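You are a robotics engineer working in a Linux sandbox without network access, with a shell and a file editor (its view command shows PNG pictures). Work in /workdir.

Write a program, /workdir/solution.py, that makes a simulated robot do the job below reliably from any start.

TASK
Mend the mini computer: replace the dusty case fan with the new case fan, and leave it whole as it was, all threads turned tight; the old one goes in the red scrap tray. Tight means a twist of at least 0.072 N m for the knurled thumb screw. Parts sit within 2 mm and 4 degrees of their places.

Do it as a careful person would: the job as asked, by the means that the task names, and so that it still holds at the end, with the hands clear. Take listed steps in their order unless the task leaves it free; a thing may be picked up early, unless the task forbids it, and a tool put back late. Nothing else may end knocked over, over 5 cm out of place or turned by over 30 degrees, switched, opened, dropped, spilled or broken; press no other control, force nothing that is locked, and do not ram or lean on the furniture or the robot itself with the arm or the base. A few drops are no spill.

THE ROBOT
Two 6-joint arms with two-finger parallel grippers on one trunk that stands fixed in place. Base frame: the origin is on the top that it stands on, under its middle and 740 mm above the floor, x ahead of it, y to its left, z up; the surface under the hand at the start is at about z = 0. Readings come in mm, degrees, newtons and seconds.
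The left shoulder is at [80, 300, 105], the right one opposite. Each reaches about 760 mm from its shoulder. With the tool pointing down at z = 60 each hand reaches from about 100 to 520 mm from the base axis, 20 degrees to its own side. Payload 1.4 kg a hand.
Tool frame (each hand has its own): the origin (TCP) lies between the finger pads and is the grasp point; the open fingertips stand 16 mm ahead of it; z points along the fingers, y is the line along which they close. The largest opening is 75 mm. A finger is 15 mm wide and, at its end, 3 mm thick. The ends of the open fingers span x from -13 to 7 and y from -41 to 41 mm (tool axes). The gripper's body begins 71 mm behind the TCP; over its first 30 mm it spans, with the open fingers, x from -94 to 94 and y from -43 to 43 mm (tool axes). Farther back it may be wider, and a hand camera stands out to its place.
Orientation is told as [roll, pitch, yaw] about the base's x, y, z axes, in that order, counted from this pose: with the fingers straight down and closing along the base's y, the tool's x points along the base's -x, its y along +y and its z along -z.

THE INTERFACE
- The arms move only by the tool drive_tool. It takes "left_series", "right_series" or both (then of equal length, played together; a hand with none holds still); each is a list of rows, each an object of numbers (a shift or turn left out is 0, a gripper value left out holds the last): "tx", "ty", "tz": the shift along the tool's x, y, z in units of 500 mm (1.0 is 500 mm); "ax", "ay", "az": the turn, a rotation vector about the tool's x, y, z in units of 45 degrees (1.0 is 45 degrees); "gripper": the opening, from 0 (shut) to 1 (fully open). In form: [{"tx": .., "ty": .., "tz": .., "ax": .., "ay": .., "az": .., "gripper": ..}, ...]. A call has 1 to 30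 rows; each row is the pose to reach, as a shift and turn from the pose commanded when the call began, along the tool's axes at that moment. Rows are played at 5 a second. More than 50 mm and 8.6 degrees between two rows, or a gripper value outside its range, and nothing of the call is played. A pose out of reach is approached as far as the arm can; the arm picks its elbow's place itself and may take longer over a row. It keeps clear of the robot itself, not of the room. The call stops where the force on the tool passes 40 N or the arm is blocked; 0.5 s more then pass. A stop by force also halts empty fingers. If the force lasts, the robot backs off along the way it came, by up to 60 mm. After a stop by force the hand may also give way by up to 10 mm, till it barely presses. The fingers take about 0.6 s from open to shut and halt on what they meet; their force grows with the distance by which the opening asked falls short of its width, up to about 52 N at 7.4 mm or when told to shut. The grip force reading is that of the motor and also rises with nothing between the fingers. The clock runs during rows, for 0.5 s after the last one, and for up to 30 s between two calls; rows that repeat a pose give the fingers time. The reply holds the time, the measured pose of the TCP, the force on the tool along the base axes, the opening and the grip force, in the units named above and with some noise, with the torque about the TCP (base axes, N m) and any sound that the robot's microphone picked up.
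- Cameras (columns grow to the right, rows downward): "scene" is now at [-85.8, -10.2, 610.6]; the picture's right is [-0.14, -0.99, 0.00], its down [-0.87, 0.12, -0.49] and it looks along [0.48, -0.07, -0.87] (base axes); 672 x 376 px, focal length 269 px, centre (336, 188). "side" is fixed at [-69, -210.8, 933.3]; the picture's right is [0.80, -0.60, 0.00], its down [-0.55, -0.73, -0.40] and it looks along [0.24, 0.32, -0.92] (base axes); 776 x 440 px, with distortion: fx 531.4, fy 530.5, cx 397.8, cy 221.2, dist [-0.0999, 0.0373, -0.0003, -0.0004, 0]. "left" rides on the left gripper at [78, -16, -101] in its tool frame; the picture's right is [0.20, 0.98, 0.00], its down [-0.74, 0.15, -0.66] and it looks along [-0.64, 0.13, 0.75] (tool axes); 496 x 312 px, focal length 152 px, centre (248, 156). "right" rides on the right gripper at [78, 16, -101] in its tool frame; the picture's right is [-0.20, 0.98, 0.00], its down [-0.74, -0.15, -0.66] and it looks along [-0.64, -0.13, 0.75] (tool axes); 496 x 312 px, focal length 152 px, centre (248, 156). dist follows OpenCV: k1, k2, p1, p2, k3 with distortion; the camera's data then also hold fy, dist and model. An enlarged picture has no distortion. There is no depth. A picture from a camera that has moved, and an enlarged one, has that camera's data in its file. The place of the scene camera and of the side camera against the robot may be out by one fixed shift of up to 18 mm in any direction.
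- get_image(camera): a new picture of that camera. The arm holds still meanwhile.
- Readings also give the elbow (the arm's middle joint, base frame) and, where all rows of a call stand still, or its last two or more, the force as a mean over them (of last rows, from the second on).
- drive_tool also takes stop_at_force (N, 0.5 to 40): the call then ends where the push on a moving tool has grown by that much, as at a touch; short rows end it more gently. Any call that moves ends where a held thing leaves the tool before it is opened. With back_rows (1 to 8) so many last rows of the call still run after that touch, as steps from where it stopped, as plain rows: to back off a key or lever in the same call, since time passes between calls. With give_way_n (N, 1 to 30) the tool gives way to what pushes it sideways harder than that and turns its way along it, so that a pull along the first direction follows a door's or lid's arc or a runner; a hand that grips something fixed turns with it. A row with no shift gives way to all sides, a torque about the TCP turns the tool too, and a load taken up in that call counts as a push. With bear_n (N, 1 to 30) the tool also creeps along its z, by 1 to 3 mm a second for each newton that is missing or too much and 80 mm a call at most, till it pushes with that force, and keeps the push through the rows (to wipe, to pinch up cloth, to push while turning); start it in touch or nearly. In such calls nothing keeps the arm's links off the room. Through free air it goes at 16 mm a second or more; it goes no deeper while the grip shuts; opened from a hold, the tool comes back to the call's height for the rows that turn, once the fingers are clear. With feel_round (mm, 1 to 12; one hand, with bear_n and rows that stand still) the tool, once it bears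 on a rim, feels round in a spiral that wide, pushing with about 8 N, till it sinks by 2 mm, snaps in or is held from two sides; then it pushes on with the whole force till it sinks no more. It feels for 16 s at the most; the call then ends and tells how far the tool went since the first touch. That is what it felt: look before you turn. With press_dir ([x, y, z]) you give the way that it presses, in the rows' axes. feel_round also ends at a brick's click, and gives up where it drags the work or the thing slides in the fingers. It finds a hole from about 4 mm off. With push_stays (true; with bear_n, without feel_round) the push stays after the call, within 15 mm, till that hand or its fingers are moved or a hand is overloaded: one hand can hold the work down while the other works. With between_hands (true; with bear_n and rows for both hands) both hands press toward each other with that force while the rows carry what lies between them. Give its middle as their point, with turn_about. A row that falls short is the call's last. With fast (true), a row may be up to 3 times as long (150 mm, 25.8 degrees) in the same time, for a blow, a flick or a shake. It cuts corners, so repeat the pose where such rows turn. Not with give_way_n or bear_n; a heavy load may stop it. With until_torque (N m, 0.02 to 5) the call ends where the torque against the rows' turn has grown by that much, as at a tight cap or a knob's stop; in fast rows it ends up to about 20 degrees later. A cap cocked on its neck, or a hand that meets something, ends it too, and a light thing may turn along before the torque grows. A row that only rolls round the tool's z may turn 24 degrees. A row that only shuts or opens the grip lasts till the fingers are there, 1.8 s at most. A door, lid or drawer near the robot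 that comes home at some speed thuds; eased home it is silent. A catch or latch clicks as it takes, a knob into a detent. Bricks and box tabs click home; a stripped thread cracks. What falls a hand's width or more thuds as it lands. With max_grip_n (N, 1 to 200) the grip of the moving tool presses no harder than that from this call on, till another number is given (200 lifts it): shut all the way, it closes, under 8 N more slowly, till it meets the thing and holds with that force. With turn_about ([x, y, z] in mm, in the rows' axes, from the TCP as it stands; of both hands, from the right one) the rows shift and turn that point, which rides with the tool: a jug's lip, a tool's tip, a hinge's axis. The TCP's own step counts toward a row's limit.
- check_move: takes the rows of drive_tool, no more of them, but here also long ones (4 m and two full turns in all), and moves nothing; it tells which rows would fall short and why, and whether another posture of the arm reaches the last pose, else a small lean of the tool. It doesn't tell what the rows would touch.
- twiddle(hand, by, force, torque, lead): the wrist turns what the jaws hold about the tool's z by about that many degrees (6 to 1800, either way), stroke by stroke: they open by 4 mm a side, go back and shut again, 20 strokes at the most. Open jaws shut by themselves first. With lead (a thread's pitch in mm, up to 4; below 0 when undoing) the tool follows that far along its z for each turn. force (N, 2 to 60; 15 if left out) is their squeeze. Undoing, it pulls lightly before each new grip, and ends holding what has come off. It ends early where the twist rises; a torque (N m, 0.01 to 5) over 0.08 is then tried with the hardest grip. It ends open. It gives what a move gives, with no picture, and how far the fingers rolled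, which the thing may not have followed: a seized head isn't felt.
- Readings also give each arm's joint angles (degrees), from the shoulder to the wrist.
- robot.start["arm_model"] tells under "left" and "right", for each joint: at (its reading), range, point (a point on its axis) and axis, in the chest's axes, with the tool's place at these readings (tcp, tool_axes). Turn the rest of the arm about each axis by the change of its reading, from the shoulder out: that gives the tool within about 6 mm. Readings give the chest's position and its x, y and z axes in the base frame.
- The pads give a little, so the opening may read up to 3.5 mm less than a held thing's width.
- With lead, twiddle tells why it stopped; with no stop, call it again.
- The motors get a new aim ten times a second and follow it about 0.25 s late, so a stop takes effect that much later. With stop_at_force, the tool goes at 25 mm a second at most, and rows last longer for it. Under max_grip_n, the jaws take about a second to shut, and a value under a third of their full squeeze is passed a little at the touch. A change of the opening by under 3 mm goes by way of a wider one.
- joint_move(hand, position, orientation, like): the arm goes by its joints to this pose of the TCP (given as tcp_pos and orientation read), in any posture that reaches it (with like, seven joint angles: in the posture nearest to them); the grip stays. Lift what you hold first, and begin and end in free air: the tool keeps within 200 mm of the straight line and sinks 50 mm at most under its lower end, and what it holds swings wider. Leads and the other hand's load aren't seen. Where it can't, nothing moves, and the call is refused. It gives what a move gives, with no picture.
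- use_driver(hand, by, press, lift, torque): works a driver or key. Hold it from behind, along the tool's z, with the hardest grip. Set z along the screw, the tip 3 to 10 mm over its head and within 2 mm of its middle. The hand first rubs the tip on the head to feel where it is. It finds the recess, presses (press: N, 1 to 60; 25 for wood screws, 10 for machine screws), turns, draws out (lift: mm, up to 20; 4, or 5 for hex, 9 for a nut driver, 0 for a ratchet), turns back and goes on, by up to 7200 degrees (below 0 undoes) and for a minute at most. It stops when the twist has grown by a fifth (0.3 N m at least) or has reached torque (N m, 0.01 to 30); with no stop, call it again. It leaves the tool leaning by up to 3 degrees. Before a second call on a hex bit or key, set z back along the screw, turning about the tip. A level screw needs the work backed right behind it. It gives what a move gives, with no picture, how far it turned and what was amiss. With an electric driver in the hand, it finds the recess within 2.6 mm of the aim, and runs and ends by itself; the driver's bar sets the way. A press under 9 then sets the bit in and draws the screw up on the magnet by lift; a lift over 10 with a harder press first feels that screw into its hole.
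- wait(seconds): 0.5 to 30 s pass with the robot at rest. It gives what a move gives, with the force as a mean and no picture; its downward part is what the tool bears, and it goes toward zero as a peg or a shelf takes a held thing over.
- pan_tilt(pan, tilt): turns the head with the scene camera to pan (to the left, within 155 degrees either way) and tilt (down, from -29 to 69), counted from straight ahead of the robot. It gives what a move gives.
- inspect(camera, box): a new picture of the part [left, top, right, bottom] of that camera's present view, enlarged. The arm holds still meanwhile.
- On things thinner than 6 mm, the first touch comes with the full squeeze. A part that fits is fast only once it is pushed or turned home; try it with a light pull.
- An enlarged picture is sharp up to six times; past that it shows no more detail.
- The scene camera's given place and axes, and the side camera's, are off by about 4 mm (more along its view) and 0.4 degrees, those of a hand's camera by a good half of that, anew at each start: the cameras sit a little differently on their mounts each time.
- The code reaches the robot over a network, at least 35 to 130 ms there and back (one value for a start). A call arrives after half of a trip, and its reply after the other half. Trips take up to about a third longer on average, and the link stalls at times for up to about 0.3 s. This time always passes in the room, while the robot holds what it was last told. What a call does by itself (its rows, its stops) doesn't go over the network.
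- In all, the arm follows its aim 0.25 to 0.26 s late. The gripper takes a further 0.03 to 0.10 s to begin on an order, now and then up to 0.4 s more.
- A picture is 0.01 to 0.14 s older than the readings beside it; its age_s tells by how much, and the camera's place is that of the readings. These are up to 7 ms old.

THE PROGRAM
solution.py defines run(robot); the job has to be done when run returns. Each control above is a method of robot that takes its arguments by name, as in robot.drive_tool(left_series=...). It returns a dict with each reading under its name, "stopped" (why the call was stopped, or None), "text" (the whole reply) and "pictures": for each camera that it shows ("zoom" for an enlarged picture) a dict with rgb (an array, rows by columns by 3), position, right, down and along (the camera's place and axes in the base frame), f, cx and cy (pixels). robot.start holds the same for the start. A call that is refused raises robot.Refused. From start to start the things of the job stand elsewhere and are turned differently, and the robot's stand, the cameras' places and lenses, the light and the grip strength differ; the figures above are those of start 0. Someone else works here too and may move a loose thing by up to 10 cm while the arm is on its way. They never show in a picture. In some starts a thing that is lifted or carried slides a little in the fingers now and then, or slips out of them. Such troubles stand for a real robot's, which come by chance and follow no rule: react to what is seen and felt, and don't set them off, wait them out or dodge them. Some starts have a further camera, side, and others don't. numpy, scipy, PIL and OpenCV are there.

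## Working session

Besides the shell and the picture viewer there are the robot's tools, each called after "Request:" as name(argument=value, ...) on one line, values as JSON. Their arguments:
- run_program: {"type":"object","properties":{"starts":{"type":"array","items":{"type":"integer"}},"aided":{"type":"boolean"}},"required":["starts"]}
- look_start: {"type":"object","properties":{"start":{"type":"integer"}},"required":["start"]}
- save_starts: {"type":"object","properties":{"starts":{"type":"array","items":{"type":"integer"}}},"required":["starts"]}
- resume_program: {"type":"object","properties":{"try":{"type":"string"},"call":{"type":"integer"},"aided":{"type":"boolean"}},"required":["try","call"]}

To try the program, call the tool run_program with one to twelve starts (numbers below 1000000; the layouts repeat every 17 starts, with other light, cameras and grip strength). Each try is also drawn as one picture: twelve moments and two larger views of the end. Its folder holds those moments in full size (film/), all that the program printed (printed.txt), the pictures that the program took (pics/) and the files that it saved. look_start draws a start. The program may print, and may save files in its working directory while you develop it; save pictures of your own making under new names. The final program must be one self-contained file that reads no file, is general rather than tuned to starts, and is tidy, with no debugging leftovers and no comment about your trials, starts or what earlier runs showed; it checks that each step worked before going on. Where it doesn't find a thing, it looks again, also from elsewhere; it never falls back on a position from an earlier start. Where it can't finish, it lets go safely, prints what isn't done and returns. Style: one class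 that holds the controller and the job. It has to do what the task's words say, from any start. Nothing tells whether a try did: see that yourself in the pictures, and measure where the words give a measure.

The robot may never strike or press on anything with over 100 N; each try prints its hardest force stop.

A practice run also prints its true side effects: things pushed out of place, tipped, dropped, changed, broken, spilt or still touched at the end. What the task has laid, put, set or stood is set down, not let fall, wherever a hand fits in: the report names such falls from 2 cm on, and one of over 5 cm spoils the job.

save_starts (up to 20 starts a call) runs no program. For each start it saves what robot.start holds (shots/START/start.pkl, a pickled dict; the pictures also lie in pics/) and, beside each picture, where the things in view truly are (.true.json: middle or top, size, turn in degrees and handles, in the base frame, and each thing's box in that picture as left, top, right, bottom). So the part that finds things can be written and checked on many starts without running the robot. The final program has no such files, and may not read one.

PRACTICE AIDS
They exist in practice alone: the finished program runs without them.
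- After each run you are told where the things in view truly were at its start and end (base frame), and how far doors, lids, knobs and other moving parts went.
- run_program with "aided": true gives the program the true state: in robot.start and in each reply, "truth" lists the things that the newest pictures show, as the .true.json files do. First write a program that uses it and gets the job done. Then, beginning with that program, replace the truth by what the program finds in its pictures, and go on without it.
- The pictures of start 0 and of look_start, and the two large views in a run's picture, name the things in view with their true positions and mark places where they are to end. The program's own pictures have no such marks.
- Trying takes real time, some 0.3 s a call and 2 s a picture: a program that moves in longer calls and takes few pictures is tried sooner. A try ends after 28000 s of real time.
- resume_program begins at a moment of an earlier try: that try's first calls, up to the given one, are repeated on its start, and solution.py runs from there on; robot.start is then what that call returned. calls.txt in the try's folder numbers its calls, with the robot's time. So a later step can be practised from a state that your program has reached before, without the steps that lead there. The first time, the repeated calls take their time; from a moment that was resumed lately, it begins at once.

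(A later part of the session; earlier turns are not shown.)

Request:
run_program(starts=[200,201,202,203,204,205,206,207,208,209,210,211])

```text
start 200: the program ran to its end; ended at 969 s after 826 calls; force stops 0; side effects: none; picture: runs/053_start200/film.png
truly, at the start (base frame, mm): new case fan middle [108.0, 90.0, 5.0], turned -23.0 degrees; mini computer lid middle [265.0, -70.0, 63.0], turned -90.0 degrees; knurled thumb screw middle [206.0, -129.0, 63.0], turned -90.0 degrees; scrap top [240.0, -270.0, 4.0], turned -90.0 degrees; green cross screwdriver middle [381.0, 285.0, 70.0], turned -90.0 degrees; screwdriver foot middle [380.0, 285.0, 20.0], turned -90.0 degrees; red scrap tray middle [240.0, -270.0, 15.0], turned -90.0 degrees; netbook blower middle [288.0, 280.0, 4.0], turned -90.0 degrees; flat netbook battery middle [290.0, 392.0, 17.0], turned 0.0 degrees; screw rail middle [200.0, 265.0, 9.0], turned -90.0 degrees; mini computer middle [265.0, -70.0, 29.0], turned -90.0 degrees; leaflet middle [467.0, -61.0, 133.0], turned -91.0 degrees; leaflet middle [539.0, 600.0, 133.0], turned -90.0 degrees; blue netbook middle [285.0, 600.0, 13.0], turned -90.0 degrees; nickel contact plate middle [167.0, -690.0, 15.0], turned -90.0 degrees
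truly, at the end (base frame, mm): new case fan middle [243.0, -58.0, 25.0], turned 0.0 degrees; orange air duct middle [273.0, -59.0, 35.0], turned -90.0 degrees; blue drive bridge middle [129.0, -203.0, 7.0], turned -91.0 degrees; mini computer lid middle [298.0, -453.0, 11.0], turned -90.0 degrees; knurled thumb screw middle [239.0, -514.0, 13.0], turned 76.0 degrees; dusty case fan middle [239.0, -270.0, 9.0], turned -90.0 degrees; scrap top [240.0, -270.0, 4.0], turned -90.0 degrees; nickel contact plate middle [167.0, -690.0, 15.0], turned -90.0 degrees; nickel contact plate middle [167.0, -730.0, 15.0], turned -90.0 degrees; nickel contact plate middle [167.0, -770.0, 15.0], turned -90.0 degrees; slotted parts block middle [182.0, -750.0, 7.0], turned -90.0 degrees; green guard board middle [222.0, -750.0, 15.0], turned -90.0 degrees; blue netbook middle [285.0, 600.0, 13.0], turned -90.0 degrees; black pack lid middle [345.0, -760.0, 14.0], turned -90.0 degrees; flat netbook battery middle [290.0, 392.0, 17.0], turned 0.0 degrees; screw rail middle [200.0, 265.0, 9.0], turned -90.0 degrees
Trouble: the drive bridge is not where it was.
Trouble: no hand can take the drive bridge to its place.
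Trouble: no hand can take the drive bridge to its place.
Trouble: no hand can take the drive bridge to its place.
Trouble: no hand can take the drive bridge to its place.
Trouble: no hand can take the drive bridge to its place.
Trouble: no hand can take the drive bridge to its place.
Trouble: no hand can take the drive bridge to its place.
Not done: fit the drive bridge; fit the lid; tighten the thumb screw; look the work over.

start 201: the program ran to its end; ended at 1286 s after 872 calls; force stops 0; side effects: none; picture: runs/053_start201/film.png
truly, at the start (base frame, mm): new case fan middle [143.0, 201.0, 5.0], turned 112.0 degrees; mini computer lid middle [215.0, -20.0, 63.0], turned -90.0 degrees; knurled thumb screw middle [156.0, -79.0, 63.0], turned -90.0 degrees; scrap top [190.0, -220.0, 4.0], turned -90.0 degrees; green cross screwdriver middle [331.0, 335.0, 70.0], turned -90.0 degrees; screwdriver foot middle [330.0, 335.0, 20.0], turned -90.0 degrees; red scrap tray middle [190.0, -220.0, 15.0], turned -90.0 degrees; netbook blower middle [238.0, 330.0, 4.0], turned -90.0 degrees; flat netbook battery middle [240.0, 442.0, 17.0], turned 0.0 degrees; leaflet middle [410.0, -73.0, 133.0], turned -89.0 degrees; screw rail middle [150.0, 315.0, 9.0], turned -90.0 degrees; mini computer middle [215.0, -20.0, 29.0], turned -90.0 degrees; leaflet middle [489.0, 650.0, 133.0], turned -90.0 degrees; blue netbook middle [235.0, 650.0, 13.0], turned -90.0 degrees; nickel contact plate middle [117.0, -640.0, 15.0], turned -90.0 degrees; black pack lid middle [295.0, -710.0, 14.0], turned -90.0 degrees
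truly, at the end (base frame, mm): new case fan middle [193.0, -10.0, 25.0], turned 91.0 degrees; mini computer lid middle [214.0, -21.0, 63.0], turned -89.0 degrees; knurled thumb screw middle [156.0, -81.0, 63.0], turned 34.0 degrees; dusty case fan middle [188.0, -220.0, 9.0], turned -90.0 degrees; scrap top [190.0, -220.0, 4.0], turned -90.0 degrees; nickel contact plate middle [117.0, -640.0, 15.0], turned -90.0 degrees; nickel contact plate middle [117.0, -680.0, 15.0], turned -90.0 degrees; nickel contact plate middle [117.0, -720.0, 15.0], turned -90.0 degrees; slotted parts block middle [132.0, -700.0, 7.0], turned -90.0 degrees; green guard board middle [172.0, -700.0, 15.0], turned -90.0 degrees; blue netbook middle [235.0, 650.0, 13.0], turned -90.0 degrees; flat netbook battery middle [240.0, 442.0, 17.0], turned 0.0 degrees; black pack lid middle [295.0, -710.0, 14.0], turned -90.0 degrees; screw rail middle [150.0, 315.0, 9.0], turned -90.0 degrees; netbook blower middle [238.0, 330.0, 4.0], turned -90.0 degrees; green cross screwdriver middle [331.0, 335.0, 70.0], turned -90.0 degrees
The thumb screw bears 0.26 N m.
Done.

start 202: the program ran to its end; ended at 1400 s after 927 calls; force stops 0; side effects: none; picture: runs/053_start202/film.png
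truly, at the start (base frame, mm): new case fan middle [166.0, 122.0, 5.0], turned -142.0 degrees; mini computer lid middle [215.0, -20.0, 63.0], turned -90.0 degrees; knurled thumb screw middle [156.0, -79.0, 63.0], turned -90.0 degrees; scrap top [165.0, -176.0, 4.0], turned 91.0 degrees; green cross screwdriver middle [331.0, 335.0, 70.0], turned -90.0 degrees; screwdriver foot middle [330.0, 335.0, 20.0], turned -90.0 degrees; netbook blower middle [238.0, 330.0, 4.0], turned -90.0 degrees; red scrap tray middle [165.0, -176.0, 15.0], turned 91.0 degrees; flat netbook battery middle [240.0, 442.0, 17.0], turned 0.0 degrees; leaflet middle [427.0, -64.0, 133.0], turned -88.0 degrees; screw rail middle [150.0, 315.0, 9.0], turned -90.0 degrees; mini computer middle [215.0, -20.0, 29.0], turned -90.0 degrees; leaflet middle [489.0, 650.0, 133.0], turned -90.0 degrees; blue netbook middle [235.0, 650.0, 13.0], turned -90.0 degrees; nickel contact plate middle [117.0, -640.0, 15.0], turned -90.0 degrees; black pack lid middle [295.0, -710.0, 14.0], turned -90.0 degrees
truly, at the end (base frame, mm): new case fan middle [193.0, -8.0, 25.0], turned -180.0 degrees; mini computer lid middle [214.0, -20.0, 63.0], turned -90.0 degrees; knurled thumb screw middle [156.0, -80.0, 63.0], turned 42.0 degrees; dusty case fan middle [164.0, -175.0, 9.0], turned -89.0 degrees; scrap top [165.0, -176.0, 4.0], turned 90.0 degrees; nickel contact plate middle [117.0, -640.0, 15.0], turned -90.0 degrees; nickel contact plate middle [117.0, -680.0, 15.0], turned -90.0 degrees; nickel contact plate middle [117.0, -720.0, 15.0], turned -90.0 degrees; slotted parts block middle [132.0, -700.0, 7.0], turned -90.0 degrees; green guard board middle [172.0, -700.0, 15.0], turned -90.0 degrees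; blue netbook middle [235.0, 650.0, 13.0], turned -90.0 degrees; black pack lid middle [295.0, -710.0, 14.0], turned -90.0 degrees; flat netbook battery middle [240.0, 442.0, 17.0], turned 0.0 degrees; screw rail middle [150.0, 315.0, 9.0], turned -90.0 degrees; netbook blower middle [238.0, 330.0, 4.0], turned -90.0 degrees; green cross screwdriver middle [331.0, 335.0, 70.0], turned -90.0 degrees
Trouble: the air duct is not where it was.
The thumb screw bears 0.23 N m.
Done.

start 203: the program ran to its end; ended at 1281 s after 876 calls; force stops 0; side effects: none; picture: runs/053_start203/film.png
truly, at the start (base frame, mm): new case fan middle [271.0, 202.0, 5.0], turned -161.0 degrees; mini computer lid middle [265.0, 30.0, 63.0], turned -90.0 degrees; knurled thumb screw middle [206.0, -29.0, 63.0], turned -90.0 degrees; scrap top [240.0, -170.0, 4.0], turned -90.0 degrees; green cross screwdriver middle [381.0, 385.0, 70.0], turned -90.0 degrees; screwdriver foot middle [380.0, 385.0, 20.0], turned -90.0 degrees; netbook blower middle [288.0, 380.0, 4.0], turned -90.0 degrees; red scrap tray middle [240.0, -170.0, 15.0], turned -90.0 degrees; screw rail middle [200.0, 365.0, 9.0], turned -90.0 degrees; flat netbook battery middle [290.0, 492.0, 17.0], turned 0.0 degrees; battery rest middle [290.0, 485.0, 6.0], turned 0.0 degrees; leaflet middle [486.0, -15.0, 133.0], turned -93.0 degrees; mini computer middle [265.0, 30.0, 29.0], turned -90.0 degrees; black pack lid middle [345.0, -660.0, 14.0], turned -90.0 degrees; nickel contact plate middle [167.0, -590.0, 15.0], turned -90.0 degrees; green guard board middle [222.0, -650.0, 15.0], turned -90.0 degrees
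truly, at the end (base frame, mm): new case fan middle [243.0, 43.0, 25.0], turned 180.0 degrees; mini computer lid middle [265.0, 30.0, 63.0], turned -90.0 degrees; knurled thumb screw middle [206.0, -29.0, 63.0], turned 47.0 degrees; dusty case fan middle [239.0, -170.0, 9.0], turned -90.0 degrees; scrap top [240.0, -170.0, 4.0], turned -90.0 degrees; nickel contact plate middle [167.0, -630.0, 15.0], turned -90.0 degrees; nickel contact plate middle [167.0, -670.0, 15.0], turned -90.0 degrees; nickel contact plate middle [167.0, -590.0, 15.0], turned -90.0 degrees; slotted parts block middle [182.0, -650.0, 7.0], turned -90.0 degrees; green guard board middle [222.0, -650.0, 15.0], turned -90.0 degrees; blue netbook middle [285.0, 700.0, 13.0], turned -90.0 degrees; flat netbook battery middle [290.0, 492.0, 17.0], turned 0.0 degrees; black pack lid middle [345.0, -660.0, 14.0], turned -90.0 degrees; battery rest middle [290.0, 485.0, 6.0], turned 0.0 degrees; screw rail middle [200.0, 365.0, 9.0], turned -90.0 degrees; netbook blower middle [288.0, 380.0, 4.0], turned -90.0 degrees
The thumb screw bears 0.22 N m.
Done.

start 204: the program ran to its end; ended at 1231 s after 802 calls; force stops 0; side effects: none; picture: runs/053_start204/film.png
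truly, at the start (base frame, mm): new case fan middle [181.0, 214.0, 5.0], turned 88.0 degrees; mini computer lid middle [265.0, 30.0, 63.0], turned -90.0 degrees; knurled thumb screw middle [206.0, -29.0, 63.0], turned -90.0 degrees; scrap top [240.0, -170.0, 4.0], turned -90.0 degrees; green cross screwdriver middle [381.0, 385.0, 70.0], turned -90.0 degrees; netbook blower middle [288.0, 380.0, 4.0], turned -90.0 degrees; silver cross screw middle [200.0, 351.0, 18.0], turned -90.0 degrees; screwdriver foot middle [380.0, 385.0, 20.0], turned -90.0 degrees; silver cross screw middle [200.0, 379.0, 18.0], turned -90.0 degrees; screw rail middle [200.0, 365.0, 9.0], turned -90.0 degrees; silver cross screw middle [200.0, 407.0, 18.0], turned -90.0 degrees; flat netbook battery middle [290.0, 492.0, 17.0], turned 0.0 degrees; battery rest middle [290.0, 485.0, 6.0], turned 0.0 degrees; red scrap tray middle [240.0, -170.0, 15.0], turned -90.0 degrees; leaflet middle [476.0, 68.0, 133.0], turned -91.0 degrees; mini computer middle [265.0, 30.0, 29.0], turned -90.0 degrees
truly, at the end (base frame, mm): new case fan middle [243.0, 42.0, 25.0], turned 90.0 degrees; mini computer lid middle [265.0, 30.0, 63.0], turned -90.0 degrees; knurled thumb screw middle [206.0, -29.0, 63.0], turned 47.0 degrees; dusty case fan middle [240.0, -171.0, 9.0], turned -90.0 degrees; scrap top [240.0, -170.0, 4.0], turned -90.0 degrees; nickel contact plate middle [167.0, -630.0, 15.0], turned -90.0 degrees; nickel contact plate middle [167.0, -670.0, 15.0], turned -90.0 degrees; nickel contact plate middle [167.0, -590.0, 15.0], turned -90.0 degrees; slotted parts block middle [182.0, -650.0, 7.0], turned -90.0 degrees; green guard board middle [222.0, -650.0, 15.0], turned -90.0 degrees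; blue netbook middle [285.0, 700.0, 13.0], turned -90.0 degrees; silver cross screw middle [200.0, 407.0, 18.0], turned -90.0 degrees; black pack lid middle [345.0, -660.0, 14.0], turned -90.0 degrees; flat netbook battery middle [290.0, 492.0, 17.0], turned 0.0 degrees; battery rest middle [290.0, 485.0, 6.0], turned 0.0 degrees; silver cross screw middle [200.0, 379.0, 18.0], turned -90.0 degrees
The thumb screw bears 0.26 N m.
Done.

start 205: the program ran to its end; ended at 1331 s after 901 calls; force stops 0; side effects: none; picture: runs/053_start205/film.png
truly, at the start (base frame, mm): new case fan middle [159.0, 159.0, 5.0], turned -38.0 degrees; mini computer lid middle [265.0, 30.0, 63.0], turned -90.0 degrees; knurled thumb screw middle [206.0, -29.0, 63.0], turned -90.0 degrees; scrap top [240.0, -170.0, 4.0], turned -90.0 degrees; green cross screwdriver middle [381.0, 385.0, 70.0], turned -90.0 degrees; screwdriver foot middle [380.0, 385.0, 20.0], turned -90.0 degrees; netbook blower middle [288.0, 380.0, 4.0], turned -90.0 degrees; leaflet middle [480.0, 88.0, 133.0], turned -95.0 degrees; red scrap tray middle [240.0, -170.0, 15.0], turned -90.0 degrees; screw rail middle [200.0, 365.0, 9.0], turned -90.0 degrees; flat netbook battery middle [290.0, 492.0, 17.0], turned 0.0 degrees; battery rest middle [290.0, 485.0, 6.0], turned 0.0 degrees; mini computer middle [265.0, 30.0, 29.0], turned -90.0 degrees; black pack lid middle [345.0, -660.0, 14.0], turned -90.0 degrees; nickel contact plate middle [167.0, -590.0, 15.0], turned -90.0 degrees; green guard board middle [222.0, -650.0, 15.0], turned -90.0 degrees
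truly, at the end (base frame, mm): new case fan middle [242.0, 42.0, 25.0], turned 90.0 degrees; mini computer lid middle [265.0, 30.0, 63.0], turned -89.0 degrees; knurled thumb screw middle [206.0, -30.0, 63.0], turned 40.0 degrees; dusty case fan middle [240.0, -167.0, 9.0], turned -90.0 degrees; scrap top [240.0, -170.0, 4.0], turned -90.0 degrees; nickel contact plate middle [167.0, -630.0, 15.0], turned -90.0 degrees; nickel contact plate middle [167.0, -590.0, 15.0], turned -90.0 degrees; nickel contact plate middle [167.0, -670.0, 15.0], turned -90.0 degrees; slotted parts block middle [182.0, -650.0, 7.0], turned -90.0 degrees; green guard board middle [222.0, -650.0, 15.0], turned -90.0 degrees; blue netbook middle [285.0, 700.0, 13.0], turned -90.0 degrees; black pack lid middle [345.0, -660.0, 14.0], turned -90.0 degrees; flat netbook battery middle [290.0, 492.0, 17.0], turned 0.0 degrees; battery rest middle [290.0, 485.0, 6.0], turned 0.0 degrees; screw rail middle [200.0, 365.0, 9.0], turned -90.0 degrees; netbook blower middle [288.0, 380.0, 4.0], turned -90.0 degrees
Trouble: the drive bridge is not where it was.
The thumb screw bears 0.20 N m.
Done.

start 206: the program ran to its end; ended at 1289 s after 866 calls; force stops 0; side effects: none; picture: runs/053_start206/film.png
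truly, at the start (base frame, mm): new case fan middle [231.0, 199.0, 5.0], turned -116.0 degrees; mini computer lid middle [265.0, 30.0, 63.0], turned -90.0 degrees; knurled thumb screw middle [206.0, -29.0, 63.0], turned -90.0 degrees; scrap top [238.0, -120.0, 4.0], turned -1.0 degrees; green cross screwdriver middle [381.0, 385.0, 70.0], turned -90.0 degrees; screwdriver foot middle [380.0, 385.0, 20.0], turned -90.0 degrees; netbook blower middle [288.0, 380.0, 4.0], turned -90.0 degrees; screw rail middle [200.0, 365.0, 9.0], turned -90.0 degrees; leaflet middle [477.0, 61.0, 133.0], turned -93.0 degrees; flat netbook battery middle [290.0, 492.0, 17.0], turned 0.0 degrees; red scrap tray middle [238.0, -120.0, 15.0], turned -1.0 degrees; mini computer middle [265.0, 30.0, 29.0], turned -90.0 degrees; black pack lid middle [345.0, -660.0, 14.0], turned -90.0 degrees; nickel contact plate middle [167.0, -590.0, 15.0], turned -90.0 degrees; green guard board middle [222.0, -650.0, 15.0], turned -90.0 degrees; nickel contact plate middle [167.0, -630.0, 15.0], turned -90.0 degrees
truly, at the end (base frame, mm): new case fan middle [243.0, 43.0, 25.0], turned -90.0 degrees; mini computer lid middle [265.0, 31.0, 63.0], turned -90.0 degrees; knurled thumb screw middle [206.0, -29.0, 63.0], turned 53.0 degrees; dusty case fan middle [236.0, -121.0, 9.0], turned -91.0 degrees; scrap top [238.0, -120.0, 4.0], turned -1.0 degrees; nickel contact plate middle [167.0, -630.0, 15.0], turned -90.0 degrees; nickel contact plate middle [167.0, -590.0, 15.0], turned -90.0 degrees; nickel contact plate middle [167.0, -670.0, 15.0], turned -90.0 degrees; slotted parts block middle [182.0, -650.0, 7.0], turned -90.0 degrees; green guard board middle [222.0, -650.0, 15.0], turned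 -90.0 degrees; blue netbook middle [285.0, 700.0, 13.0], turned -90.0 degrees; flat netbook battery middle [290.0, 492.0, 17.0], turned 0.0 degrees; black pack lid middle [345.0, -660.0, 14.0], turned -90.0 degrees; screw rail middle [200.0, 365.0, 9.0], turned -90.0 degrees; netbook blower middle [288.0, 380.0, 4.0], turned -90.0 degrees; green cross screwdriver middle [381.0, 385.0, 70.0], turned -90.0 degrees
Trouble: the air duct has slipped out of the fingers.
The thumb screw bears 0.21 N m.
Done.

start 207: the program ran to its end; ended at 1331 s after 909 calls; force stops 0; side effects: none; picture: runs/053_start207/film.png
truly, at the start (base frame, mm): new case fan middle [208.0, 189.0, 5.0], turned 86.0 degrees; mini computer lid middle [265.0, 30.0, 63.0], turned -90.0 degrees; knurled thumb screw middle [206.0, -29.0, 63.0], turned -90.0 degrees; scrap top [240.0, -170.0, 4.0], turned -90.0 degrees; green cross screwdriver middle [381.0, 385.0, 70.0], turned -90.0 degrees; screwdriver foot middle [380.0, 385.0, 20.0], turned -90.0 degrees; netbook blower middle [288.0, 380.0, 4.0], turned -90.0 degrees; red scrap tray middle [240.0, -170.0, 15.0], turned -90.0 degrees; screw rail middle [200.0, 365.0, 9.0], turned -90.0 degrees; flat netbook battery middle [290.0, 492.0, 17.0], turned 0.0 degrees; battery rest middle [290.0, 485.0, 6.0], turned 0.0 degrees; leaflet middle [485.0, 26.0, 133.0], turned -94.0 degrees; mini computer middle [265.0, 30.0, 29.0], turned -90.0 degrees; black pack lid middle [345.0, -660.0, 14.0], turned -90.0 degrees; green guard board middle [222.0, -650.0, 15.0], turned -90.0 degrees; leaflet middle [539.0, 700.0, 133.0], turned -90.0 degrees
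truly, at the end (base frame, mm): new case fan middle [243.0, 43.0, 25.0], turned 89.0 degrees; mini computer lid middle [265.0, 31.0, 63.0], turned -90.0 degrees; knurled thumb screw middle [205.0, -28.0, 63.0], turned 42.0 degrees; dusty case fan middle [239.0, -169.0, 9.0], turned -90.0 degrees; scrap top [240.0, -170.0, 4.0], turned -90.0 degrees; nickel contact plate middle [167.0, -630.0, 15.0], turned -90.0 degrees; nickel contact plate middle [167.0, -670.0, 15.0], turned -90.0 degrees; nickel contact plate middle [167.0, -590.0, 15.0], turned -90.0 degrees; slotted parts block middle [182.0, -650.0, 7.0], turned -90.0 degrees; green guard board middle [222.0, -650.0, 15.0], turned -90.0 degrees; blue netbook middle [285.0, 700.0, 13.0], turned -90.0 degrees; flat netbook battery middle [290.0, 492.0, 17.0], turned 0.0 degrees; battery rest middle [290.0, 485.0, 6.0], turned 0.0 degrees; black pack lid middle [345.0, -660.0, 14.0], turned -90.0 degrees; screw rail middle [200.0, 365.0, 9.0], turned -90.0 degrees; netbook blower middle [288.0, 380.0, 4.0], turned -90.0 degrees
Trouble: the drive bridge has slipped out of the fingers.
The thumb screw bears 0.22 N m.
Done.

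start 208: the program ran to its end; ended at 1301 s after 879 calls; force stops 0; side effects: none; picture: runs/053_start208/film.png
truly, at the start (base frame, mm): new case fan middle [72.0, 106.0, 5.0], turned -40.0 degrees; mini computer lid middle [265.0, 30.0, 63.0], turned -90.0 degrees; knurled thumb screw middle [206.0, -29.0, 63.0], turned -90.0 degrees; scrap top [240.0, -170.0, 4.0], turned -90.0 degrees; green cross screwdriver middle [381.0, 385.0, 70.0], turned -90.0 degrees; screwdriver foot middle [380.0, 385.0, 20.0], turned -90.0 degrees; netbook blower middle [288.0, 380.0, 4.0], turned -90.0 degrees; red scrap tray middle [240.0, -170.0, 15.0], turned -90.0 degrees; screw rail middle [200.0, 365.0, 9.0], turned -90.0 degrees; flat netbook battery middle [290.0, 492.0, 17.0], turned 0.0 degrees; battery rest middle [290.0, 485.0, 6.0], turned 0.0 degrees; leaflet middle [465.0, -29.0, 133.0], turned -91.0 degrees; mini computer middle [265.0, 30.0, 29.0], turned -90.0 degrees; nickel contact plate middle [167.0, -590.0, 15.0], turned -90.0 degrees; nickel contact plate middle [167.0, -630.0, 15.0], turned -90.0 degrees; green guard board middle [222.0, -650.0, 15.0], turned -90.0 degrees
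truly, at the end (base frame, mm): new case fan middle [243.0, 42.0, 25.0], turned 90.0 degrees; mini computer lid middle [264.0, 31.0, 63.0], turned -90.0 degrees; knurled thumb screw middle [205.0, -28.0, 63.0], turned 53.0 degrees; dusty case fan middle [238.0, -171.0, 9.0], turned -90.0 degrees; scrap top [240.0, -170.0, 4.0], turned -90.0 degrees; nickel contact plate middle [167.0, -630.0, 15.0], turned -90.0 degrees; nickel contact plate middle [167.0, -670.0, 15.0], turned -90.0 degrees; nickel contact plate middle [167.0, -590.0, 15.0], turned -90.0 degrees; slotted parts block middle [182.0, -650.0, 7.0], turned -90.0 degrees; green guard board middle [222.0, -650.0, 15.0], turned -90.0 degrees; blue netbook middle [285.0, 700.0, 13.0], turned -90.0 degrees; flat netbook battery middle [290.0, 492.0, 17.0], turned 0.0 degrees; battery rest middle [290.0, 485.0, 6.0], turned 0.0 degrees; black pack lid middle [345.0, -660.0, 14.0], turned -90.0 degrees; screw rail middle [200.0, 365.0, 9.0], turned -90.0 degrees; netbook blower middle [288.0, 380.0, 4.0], turned -90.0 degrees
Trouble: the new fan is not where it was.
The thumb screw bears 0.19 N m.
Done.

start 209: the program ran to its end; ended at 1236 s after 836 calls; force stops 0; side effects: none; picture: runs/053_start209/film.png
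truly, at the start (base frame, mm): new case fan middle [129.0, 14.0, 5.0], turned 44.0 degrees; mini computer lid middle [265.0, -70.0, 63.0], turned -90.0 degrees; knurled thumb screw middle [206.0, -129.0, 63.0], turned -90.0 degrees; scrap top [240.0, -270.0, 4.0], turned -90.0 degrees; green cross screwdriver middle [381.0, 285.0, 70.0], turned -90.0 degrees; screwdriver foot middle [380.0, 285.0, 20.0], turned -90.0 degrees; red scrap tray middle [240.0, -270.0, 15.0], turned -90.0 degrees; netbook blower middle [288.0, 280.0, 4.0], turned -90.0 degrees; flat netbook battery middle [290.0, 392.0, 17.0], turned 0.0 degrees; screw rail middle [200.0, 265.0, 9.0], turned -90.0 degrees; leaflet middle [469.0, -98.0, 133.0], turned -88.0 degrees; mini computer middle [265.0, -70.0, 29.0], turned -90.0 degrees; leaflet middle [539.0, 600.0, 133.0], turned -90.0 degrees; blue netbook middle [285.0, 600.0, 13.0], turned -90.0 degrees; nickel contact plate middle [167.0, -690.0, 15.0], turned -90.0 degrees
truly, at the end (base frame, mm): new case fan middle [242.0, -59.0, 25.0], turned -90.0 degrees; mini computer lid middle [264.0, -71.0, 63.0], turned -90.0 degrees; knurled thumb screw middle [206.0, -130.0, 63.0], turned 26.0 degrees; dusty case fan middle [241.0, -269.0, 9.0], turned -90.0 degrees; scrap top [240.0, -270.0, 4.0], turned -90.0 degrees; nickel contact plate middle [167.0, -690.0, 15.0], turned -90.0 degrees; nickel contact plate middle [167.0, -730.0, 15.0], turned -90.0 degrees; nickel contact plate middle [167.0, -770.0, 15.0], turned -90.0 degrees; slotted parts block middle [182.0, -750.0, 7.0], turned -90.0 degrees; green guard board middle [222.0, -750.0, 15.0], turned -90.0 degrees; blue netbook middle [285.0, 600.0, 13.0], turned -90.0 degrees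; black pack lid middle [345.0, -760.0, 14.0], turned -90.0 degrees; flat netbook battery middle [290.0, 392.0, 17.0], turned 0.0 degrees; screw rail middle [200.0, 265.0, 9.0], turned -90.0 degrees
The thumb screw bears 0.18 N m.
Done.

start 210: the program ran to its end; ended at 1262 s after 903 calls; force stops 0; side effects: none; picture: runs/053_start210/film.png
truly, at the start (base frame, mm): new case fan middle [233.0, 140.0, 5.0], turned -137.0 degrees; mini computer lid middle [265.0, -20.0, 63.0], turned -90.0 degrees; knurled thumb screw middle [206.0, -79.0, 63.0], turned -90.0 degrees; scrap top [240.0, -220.0, 4.0], turned -90.0 degrees; green cross screwdriver middle [381.0, 335.0, 70.0], turned -90.0 degrees; netbook blower middle [288.0, 330.0, 4.0], turned -90.0 degrees; screwdriver foot middle [380.0, 335.0, 20.0], turned -90.0 degrees; silver cross screw middle [200.0, 329.0, 18.0], turned -90.0 degrees; red scrap tray middle [240.0, -220.0, 15.0], turned -90.0 degrees; screw rail middle [200.0, 315.0, 9.0], turned -90.0 degrees; silver cross screw middle [200.0, 357.0, 18.0], turned -90.0 degrees; flat netbook battery middle [290.0, 442.0, 17.0], turned 0.0 degrees; leaflet middle [464.0, -39.0, 133.0], turned -89.0 degrees; mini computer middle [265.0, -20.0, 29.0], turned -90.0 degrees; blue netbook middle [285.0, 650.0, 13.0], turned -90.0 degrees; nickel contact plate middle [167.0, -640.0, 15.0], turned -90.0 degrees
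truly, at the end (base frame, mm): new case fan middle [243.0, -10.0, 25.0], turned -179.0 degrees; mini computer lid middle [266.0, -21.0, 63.0], turned -89.0 degrees; knurled thumb screw middle [208.0, -82.0, 63.0], turned 46.0 degrees; dusty case fan middle [240.0, -221.0, 9.0], turned -90.0 degrees; scrap top [240.0, -220.0, 4.0], turned -90.0 degrees; nickel contact plate middle [167.0, -640.0, 15.0], turned -90.0 degrees; nickel contact plate middle [167.0, -680.0, 15.0], turned -90.0 degrees; nickel contact plate middle [167.0, -720.0, 15.0], turned -90.0 degrees; slotted parts block middle [182.0, -700.0, 7.0], turned -90.0 degrees; green guard board middle [222.0, -700.0, 15.0], turned -90.0 degrees; blue netbook middle [285.0, 650.0, 13.0], turned -90.0 degrees; flat netbook battery middle [290.0, 442.0, 17.0], turned 0.0 degrees; black pack lid middle [345.0, -710.0, 14.0], turned -90.0 degrees; silver cross screw middle [200.0, 357.0, 18.0], turned -90.0 degrees; silver cross screw middle [200.0, 329.0, 18.0], turned -90.0 degrees; screw rail middle [200.0, 315.0, 9.0], turned -90.0 degrees
The thumb screw bears 0.20 N m.
Done.

start 211: the program ran to its end; ended at 1312 s after 949 calls; force stops 0; side effects: none; picture: runs/053_start211/film.png
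truly, at the start (base frame, mm): new case fan middle [24.0, 137.0, 5.0], turned 52.0 degrees; mini computer lid middle [265.0, 130.0, 63.0], turned -90.0 degrees; knurled thumb screw middle [206.0, 71.0, 63.0], turned -90.0 degrees; scrap top [240.0, -70.0, 4.0], turned -90.0 degrees; green cross screwdriver middle [381.0, 485.0, 70.0], turned -90.0 degrees; leaflet middle [471.0, -30.0, 133.0], turned -85.0 degrees; screwdriver foot middle [380.0, 485.0, 20.0], turned -90.0 degrees; mini computer middle [265.0, 130.0, 29.0], turned -90.0 degrees; netbook blower middle [288.0, 480.0, 4.0], turned -90.0 degrees; red scrap tray middle [240.0, -70.0, 15.0], turned -90.0 degrees; screw rail middle [200.0, 465.0, 9.0], turned -90.0 degrees; flat netbook battery middle [290.0, 592.0, 17.0], turned 0.0 degrees; battery rest middle [290.0, 585.0, 6.0], turned 0.0 degrees; black pack lid middle [345.0, -560.0, 14.0], turned -90.0 degrees; nickel contact plate middle [167.0, -490.0, 15.0], turned -90.0 degrees; green guard board middle [222.0, -550.0, 15.0], turned -90.0 degrees
truly, at the end (base frame, mm): new case fan middle [242.0, 141.0, 25.0], turned -180.0 degrees; mini computer lid middle [264.0, 129.0, 63.0], turned -90.0 degrees; knurled thumb screw middle [205.0, 71.0, 63.0], turned 36.0 degrees; dusty case fan middle [240.0, -71.0, 9.0], turned -90.0 degrees; scrap top [240.0, -70.0, 4.0], turned -90.0 degrees; nickel contact plate middle [167.0, -570.0, 15.0], turned -90.0 degrees; nickel contact plate middle [167.0, -530.0, 15.0], turned -90.0 degrees; slotted parts block middle [182.0, -550.0, 7.0], turned -90.0 degrees; nickel contact plate middle [167.0, -490.0, 15.0], turned -90.0 degrees; screw rail middle [200.0, 465.0, 9.0], turned -90.0 degrees; green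 guard board middle [222.0, -550.0, 15.0], turned -90.0 degrees; flat netbook battery middle [290.0, 592.0, 17.0], turned 0.0 degrees; battery rest middle [290.0, 585.0, 6.0], turned 0.0 degrees; netbook blower middle [288.0, 480.0, 4.0], turned -90.0 degrees; blue netbook middle [285.0, 800.0, 13.0], turned -90.0 degrees; green cross screwdriver middle [381.0, 485.0, 70.0], turned -90.0 degrees
Trouble: the air duct has slipped out of the fingers.
The thumb screw bears 0.22 N m.
Done.
```

```bash
cd /workdir && cmp solution.py final_053.py && echo same && wc -l solution.py && cat runs/053_start200/printed.txt | head -50 && ls runs/053_start200 && tail -5 runs/053_start200/calls.txt
```

```text
same
1376 solution.py
Trouble: the drive bridge is not where it was.
Trouble: no hand can take the drive bridge to its place.
Trouble: no hand can take the drive bridge to its place.
Trouble: no hand can take the drive bridge to its place.
Trouble: no hand can take the drive bridge to its place.
Trouble: no hand can take the drive bridge to its place.
Trouble: no hand can take the drive bridge to its place.
Trouble: no hand can take the drive bridge to its place.
Not done: fit the drive bridge; fit the lid; tighten the thumb screw; look the work over.
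calls.txt
film
film.png
pics
printed.txt
solution.py
822 967.8 s check_move
823 968.0 s check_move
824 968.2 s check_move
825 968.4 s check_move
826 968.6 s check_move
```

View /workdir/runs/053_start200/film.png

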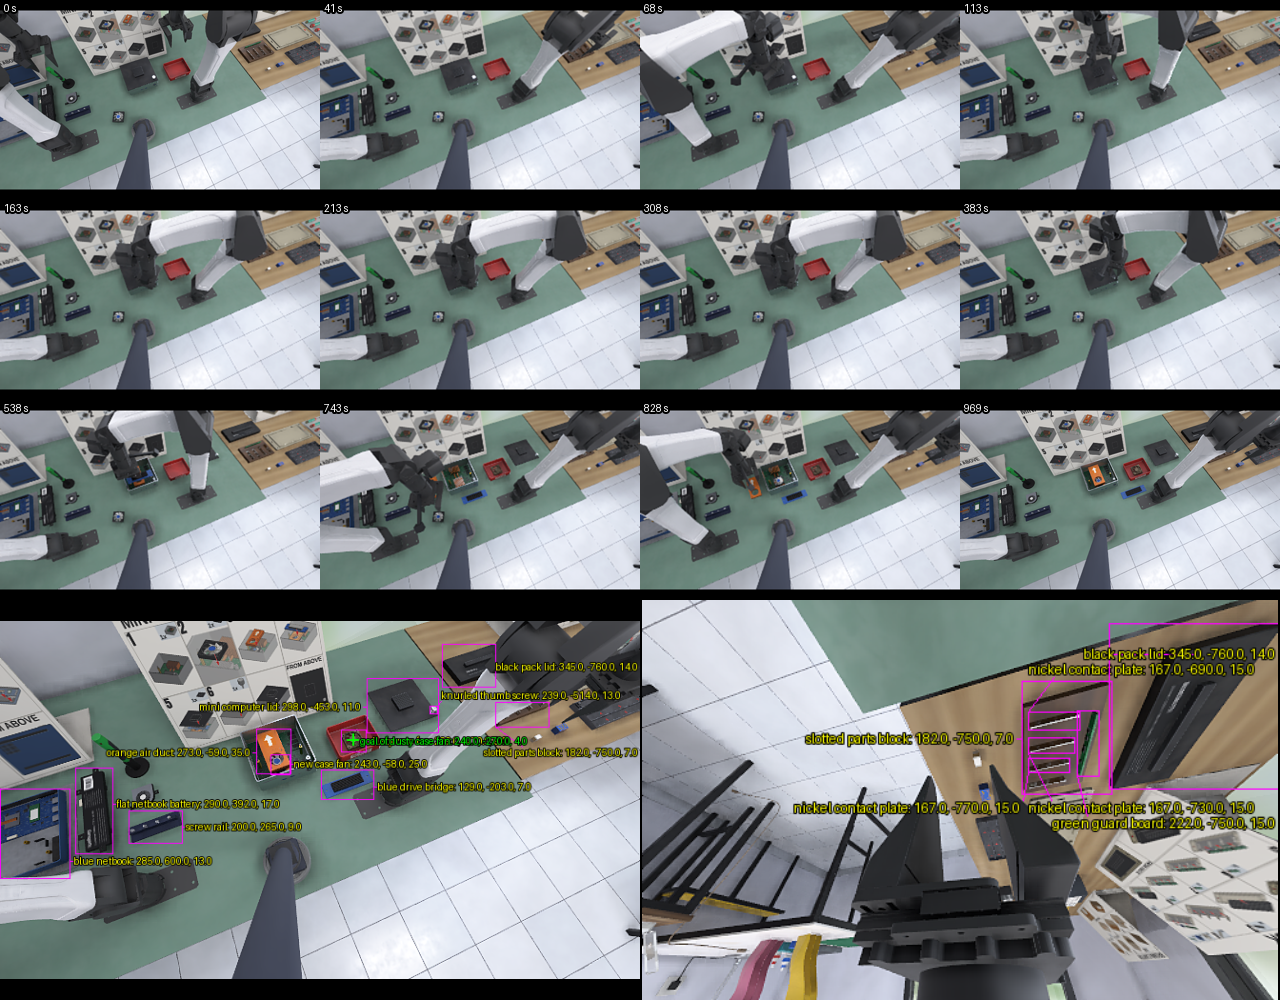

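```bash
cd /workdir && cat src/d_arm.py
```

```text
# ---------------------------------------------------------------- the arms

JOINTS = [0, 1, 3, 4, 5, 6]    # the readings list one joint that these arms lack
FRICTION = np.array([0.06, 0.2, 0.11, 0.3, 0.44, 0.47])    # how far each motor stays behind its aim
PLAY = np.array([0.14, 0.06, 0.02, 0.06, 0.08, 0.05])      # how far each link stays behind its motor
BEND = 3                       # the joint that bends the wrist down
WRIST = (-44, 0, -131)         # the last joint in the tool frame
HOVER, ALOFT = 106.0, 185.0    # heights of the TCP: just over the computer, and over all that stands about


def read_pose(readings, side):
    roll, pitch, yaw = readings[side + "_orientation"]
    axes = rotation((0, 0, yaw)) @ rotation((0, pitch, 0)) @ rotation((roll, 0, 0))
    return frame(readings[side + "_tcp_pos"], axes=axes) @ DOWN


def read_joints(readings, side):
    return np.array(readings[side + "_joint angles"], float)[JOINTS]


def make_arm(start, side):
    model = start["arm_model"][side]
    zero, limits, points, axes = (np.array(model[key], float)[JOINTS] for key in ("at", "range", "point", "axis"))
    chest = frame(start["chest position"], axes=squared(np.transpose(start["chest axes"])))
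    return SimpleNamespace(side=side, outward=1 if side == "left" else -1, zero=zero, limits=limits, points=points,
                           axes=axes / norm(axes, axis=1, keepdims=True), chest=chest, base=apply(chest, points[0]),
                           tool=frame(model["tcp"], axes=squared(np.transpose(model["tool_axes"]))),
                           aim=read_pose(start, side), links=read_joints(start, side), lead=np.zeros(6),
                           mount=inv(read_pose(start, side)) @ make_view(start["pictures"][side]).pose,
                           due=None, held=None, in_hand=None)


def chain(arm, joints):
    """The tool's pose at these joint angles, and how one degree of each joint shifts and turns it."""
    pose, points, axes = arm.chest, [], []
    for point, axis, angle in zip(arm.points, arm.axes, joints - arm.zero):
        points.append(apply(pose, point))
        axes.append(pose[:3, :3] @ axis)
        turn = rotation(axis * angle)
        pose = pose @ frame(point - turn @ point, axes=turn)
    pose = pose @ arm.tool
    return pose, np.c_[np.radians(np.cross(axes, pose[:3, 3] - points)), axes].T


def solve(arm, goal, joints, most=np.inf):
    """The joint angles, near the given ones, for the goal. Past the `most` that the wrist bends, the hand leans."""
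    weights = np.diag([1, 1, 1, 0.01, 0.01, 0.01])
    for _ in range(25):
        pose, slopes = chain(arm, joints)
        give = inv(slopes.T @ weights @ slopes + 1e-5 * np.eye(6))
        change = give @ slopes.T @ weights @ gap(pose, goal)
        change -= give[BEND] / give[BEND, BEND] * max(joints[BEND] + change[BEND] - most, 0)
        joints = joints + change / max(1.0, abs(change).max() / 25)
        if abs(change).max() < 0.05:
            break
    return joints


def bearing(arm, point):
    """Distance and direction of a point from the arm's base."""
    x, y = point[:2] - arm.base[:2]
    return np.hypot(x, y), np.degrees(np.arctan2(y, x))


def around(arm, reach, direction, z, roll=0.0):
    """A hand pose told from the arm's base."""
    return hand_pose(apply(frame((*arm.base[:2], z), direction), (reach, 0, 0)), direction + roll)


def aloft(arm, direction, roll=0.0):
    """A hand pose above all that stands on the table; the angles count toward the arm's own side."""
    return around(arm, 235, direction * arm.outward, ALOFT, roll * arm.outward)


def strain(arm, pose):
    """Near 0 where the arm works at ease, past 1 toward the ends of its range and close to the trunk."""
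    reach, direction = bearing(arm, apply(pose, WRIST))
    roll = wrapped(yaw_of(pose) - direction)
    from_trunk = norm(np.linspace(arm.base[:2], pose[:2, 3], 20), axis=1).min()
    return sum(part ** 6 for part in ((reach - 320) / 120, roll / 100, direction / 115, 145 / max(from_trunk, 92)))


def straight(start, goal, step, turn=6.0):
    way = gap(start, goal)
    count = int(max(norm(way[:3]) / step, norm(way[3:]) / turn)) + 1
    return [moved(start, way * (k + 1) / count) for k in range(count)]


def filled(poses, step, turn):
    """The way through these poses, from the first on, in steps no longer than these."""
    return [pose for start, goal in zip(poses, poses[1:]) for pose in straight(start, goal, step, turn)]


def across_table(arm, start, goal, berth):
    """The hand's track on the table: straight, but it gives the arm's base this berth and turns as the wrist can."""
    (near, first), (far, last) = bearing(arm, start[:3, 3]), bearing(arm, goal[:3, 3])
    rolls = wrapped(yaw_of(start) - first), wrapped(yaw_of(goal) - last)
    count = int(max(norm(gap(start, goal)[:3]) / 18, abs(last - first) / 5, abs(rolls[1] - rolls[0]) / 6)) + 2
    parts = np.linspace(0, 1, count)
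    sines = parts * np.sinc(parts * min(abs(last - first), 100) / 180)
    on_line = sines[-1] / (sines[::-1] / near + sines / far)
    reaches = np.maximum(on_line, np.minimum(np.linspace(near, far, count), berth))
    track = [around(arm, reach, direction, 0, roll)
             for reach, direction, roll in zip(reaches, np.linspace(first, last, count), np.linspace(*rolls, count))]
    leans = [gap(np.eye(4), inv(track[k]) @ at_height(pose, 0)) for k, pose in ((0, start), (-1, goal))]
    return [pose @ moved(np.eye(4), lean) for pose, lean in zip(track, np.linspace(*leans, count))]


def rows_for(start, aims):
    rows, turn = [], np.zeros(3)
    for aim in aims:
        step = gap(np.eye(4), inv(start) @ aim)
        turn = step[3:] * (1 - 360 / norm(step[3:]) if norm(step[3:] - turn) > 180 else 1)
        rows.append(dict(zip(("tx", "ty", "tz", "ax", "ay", "az"), np.r_[step[:3] / 500, turn / 45].tolist())))
    return rows
```

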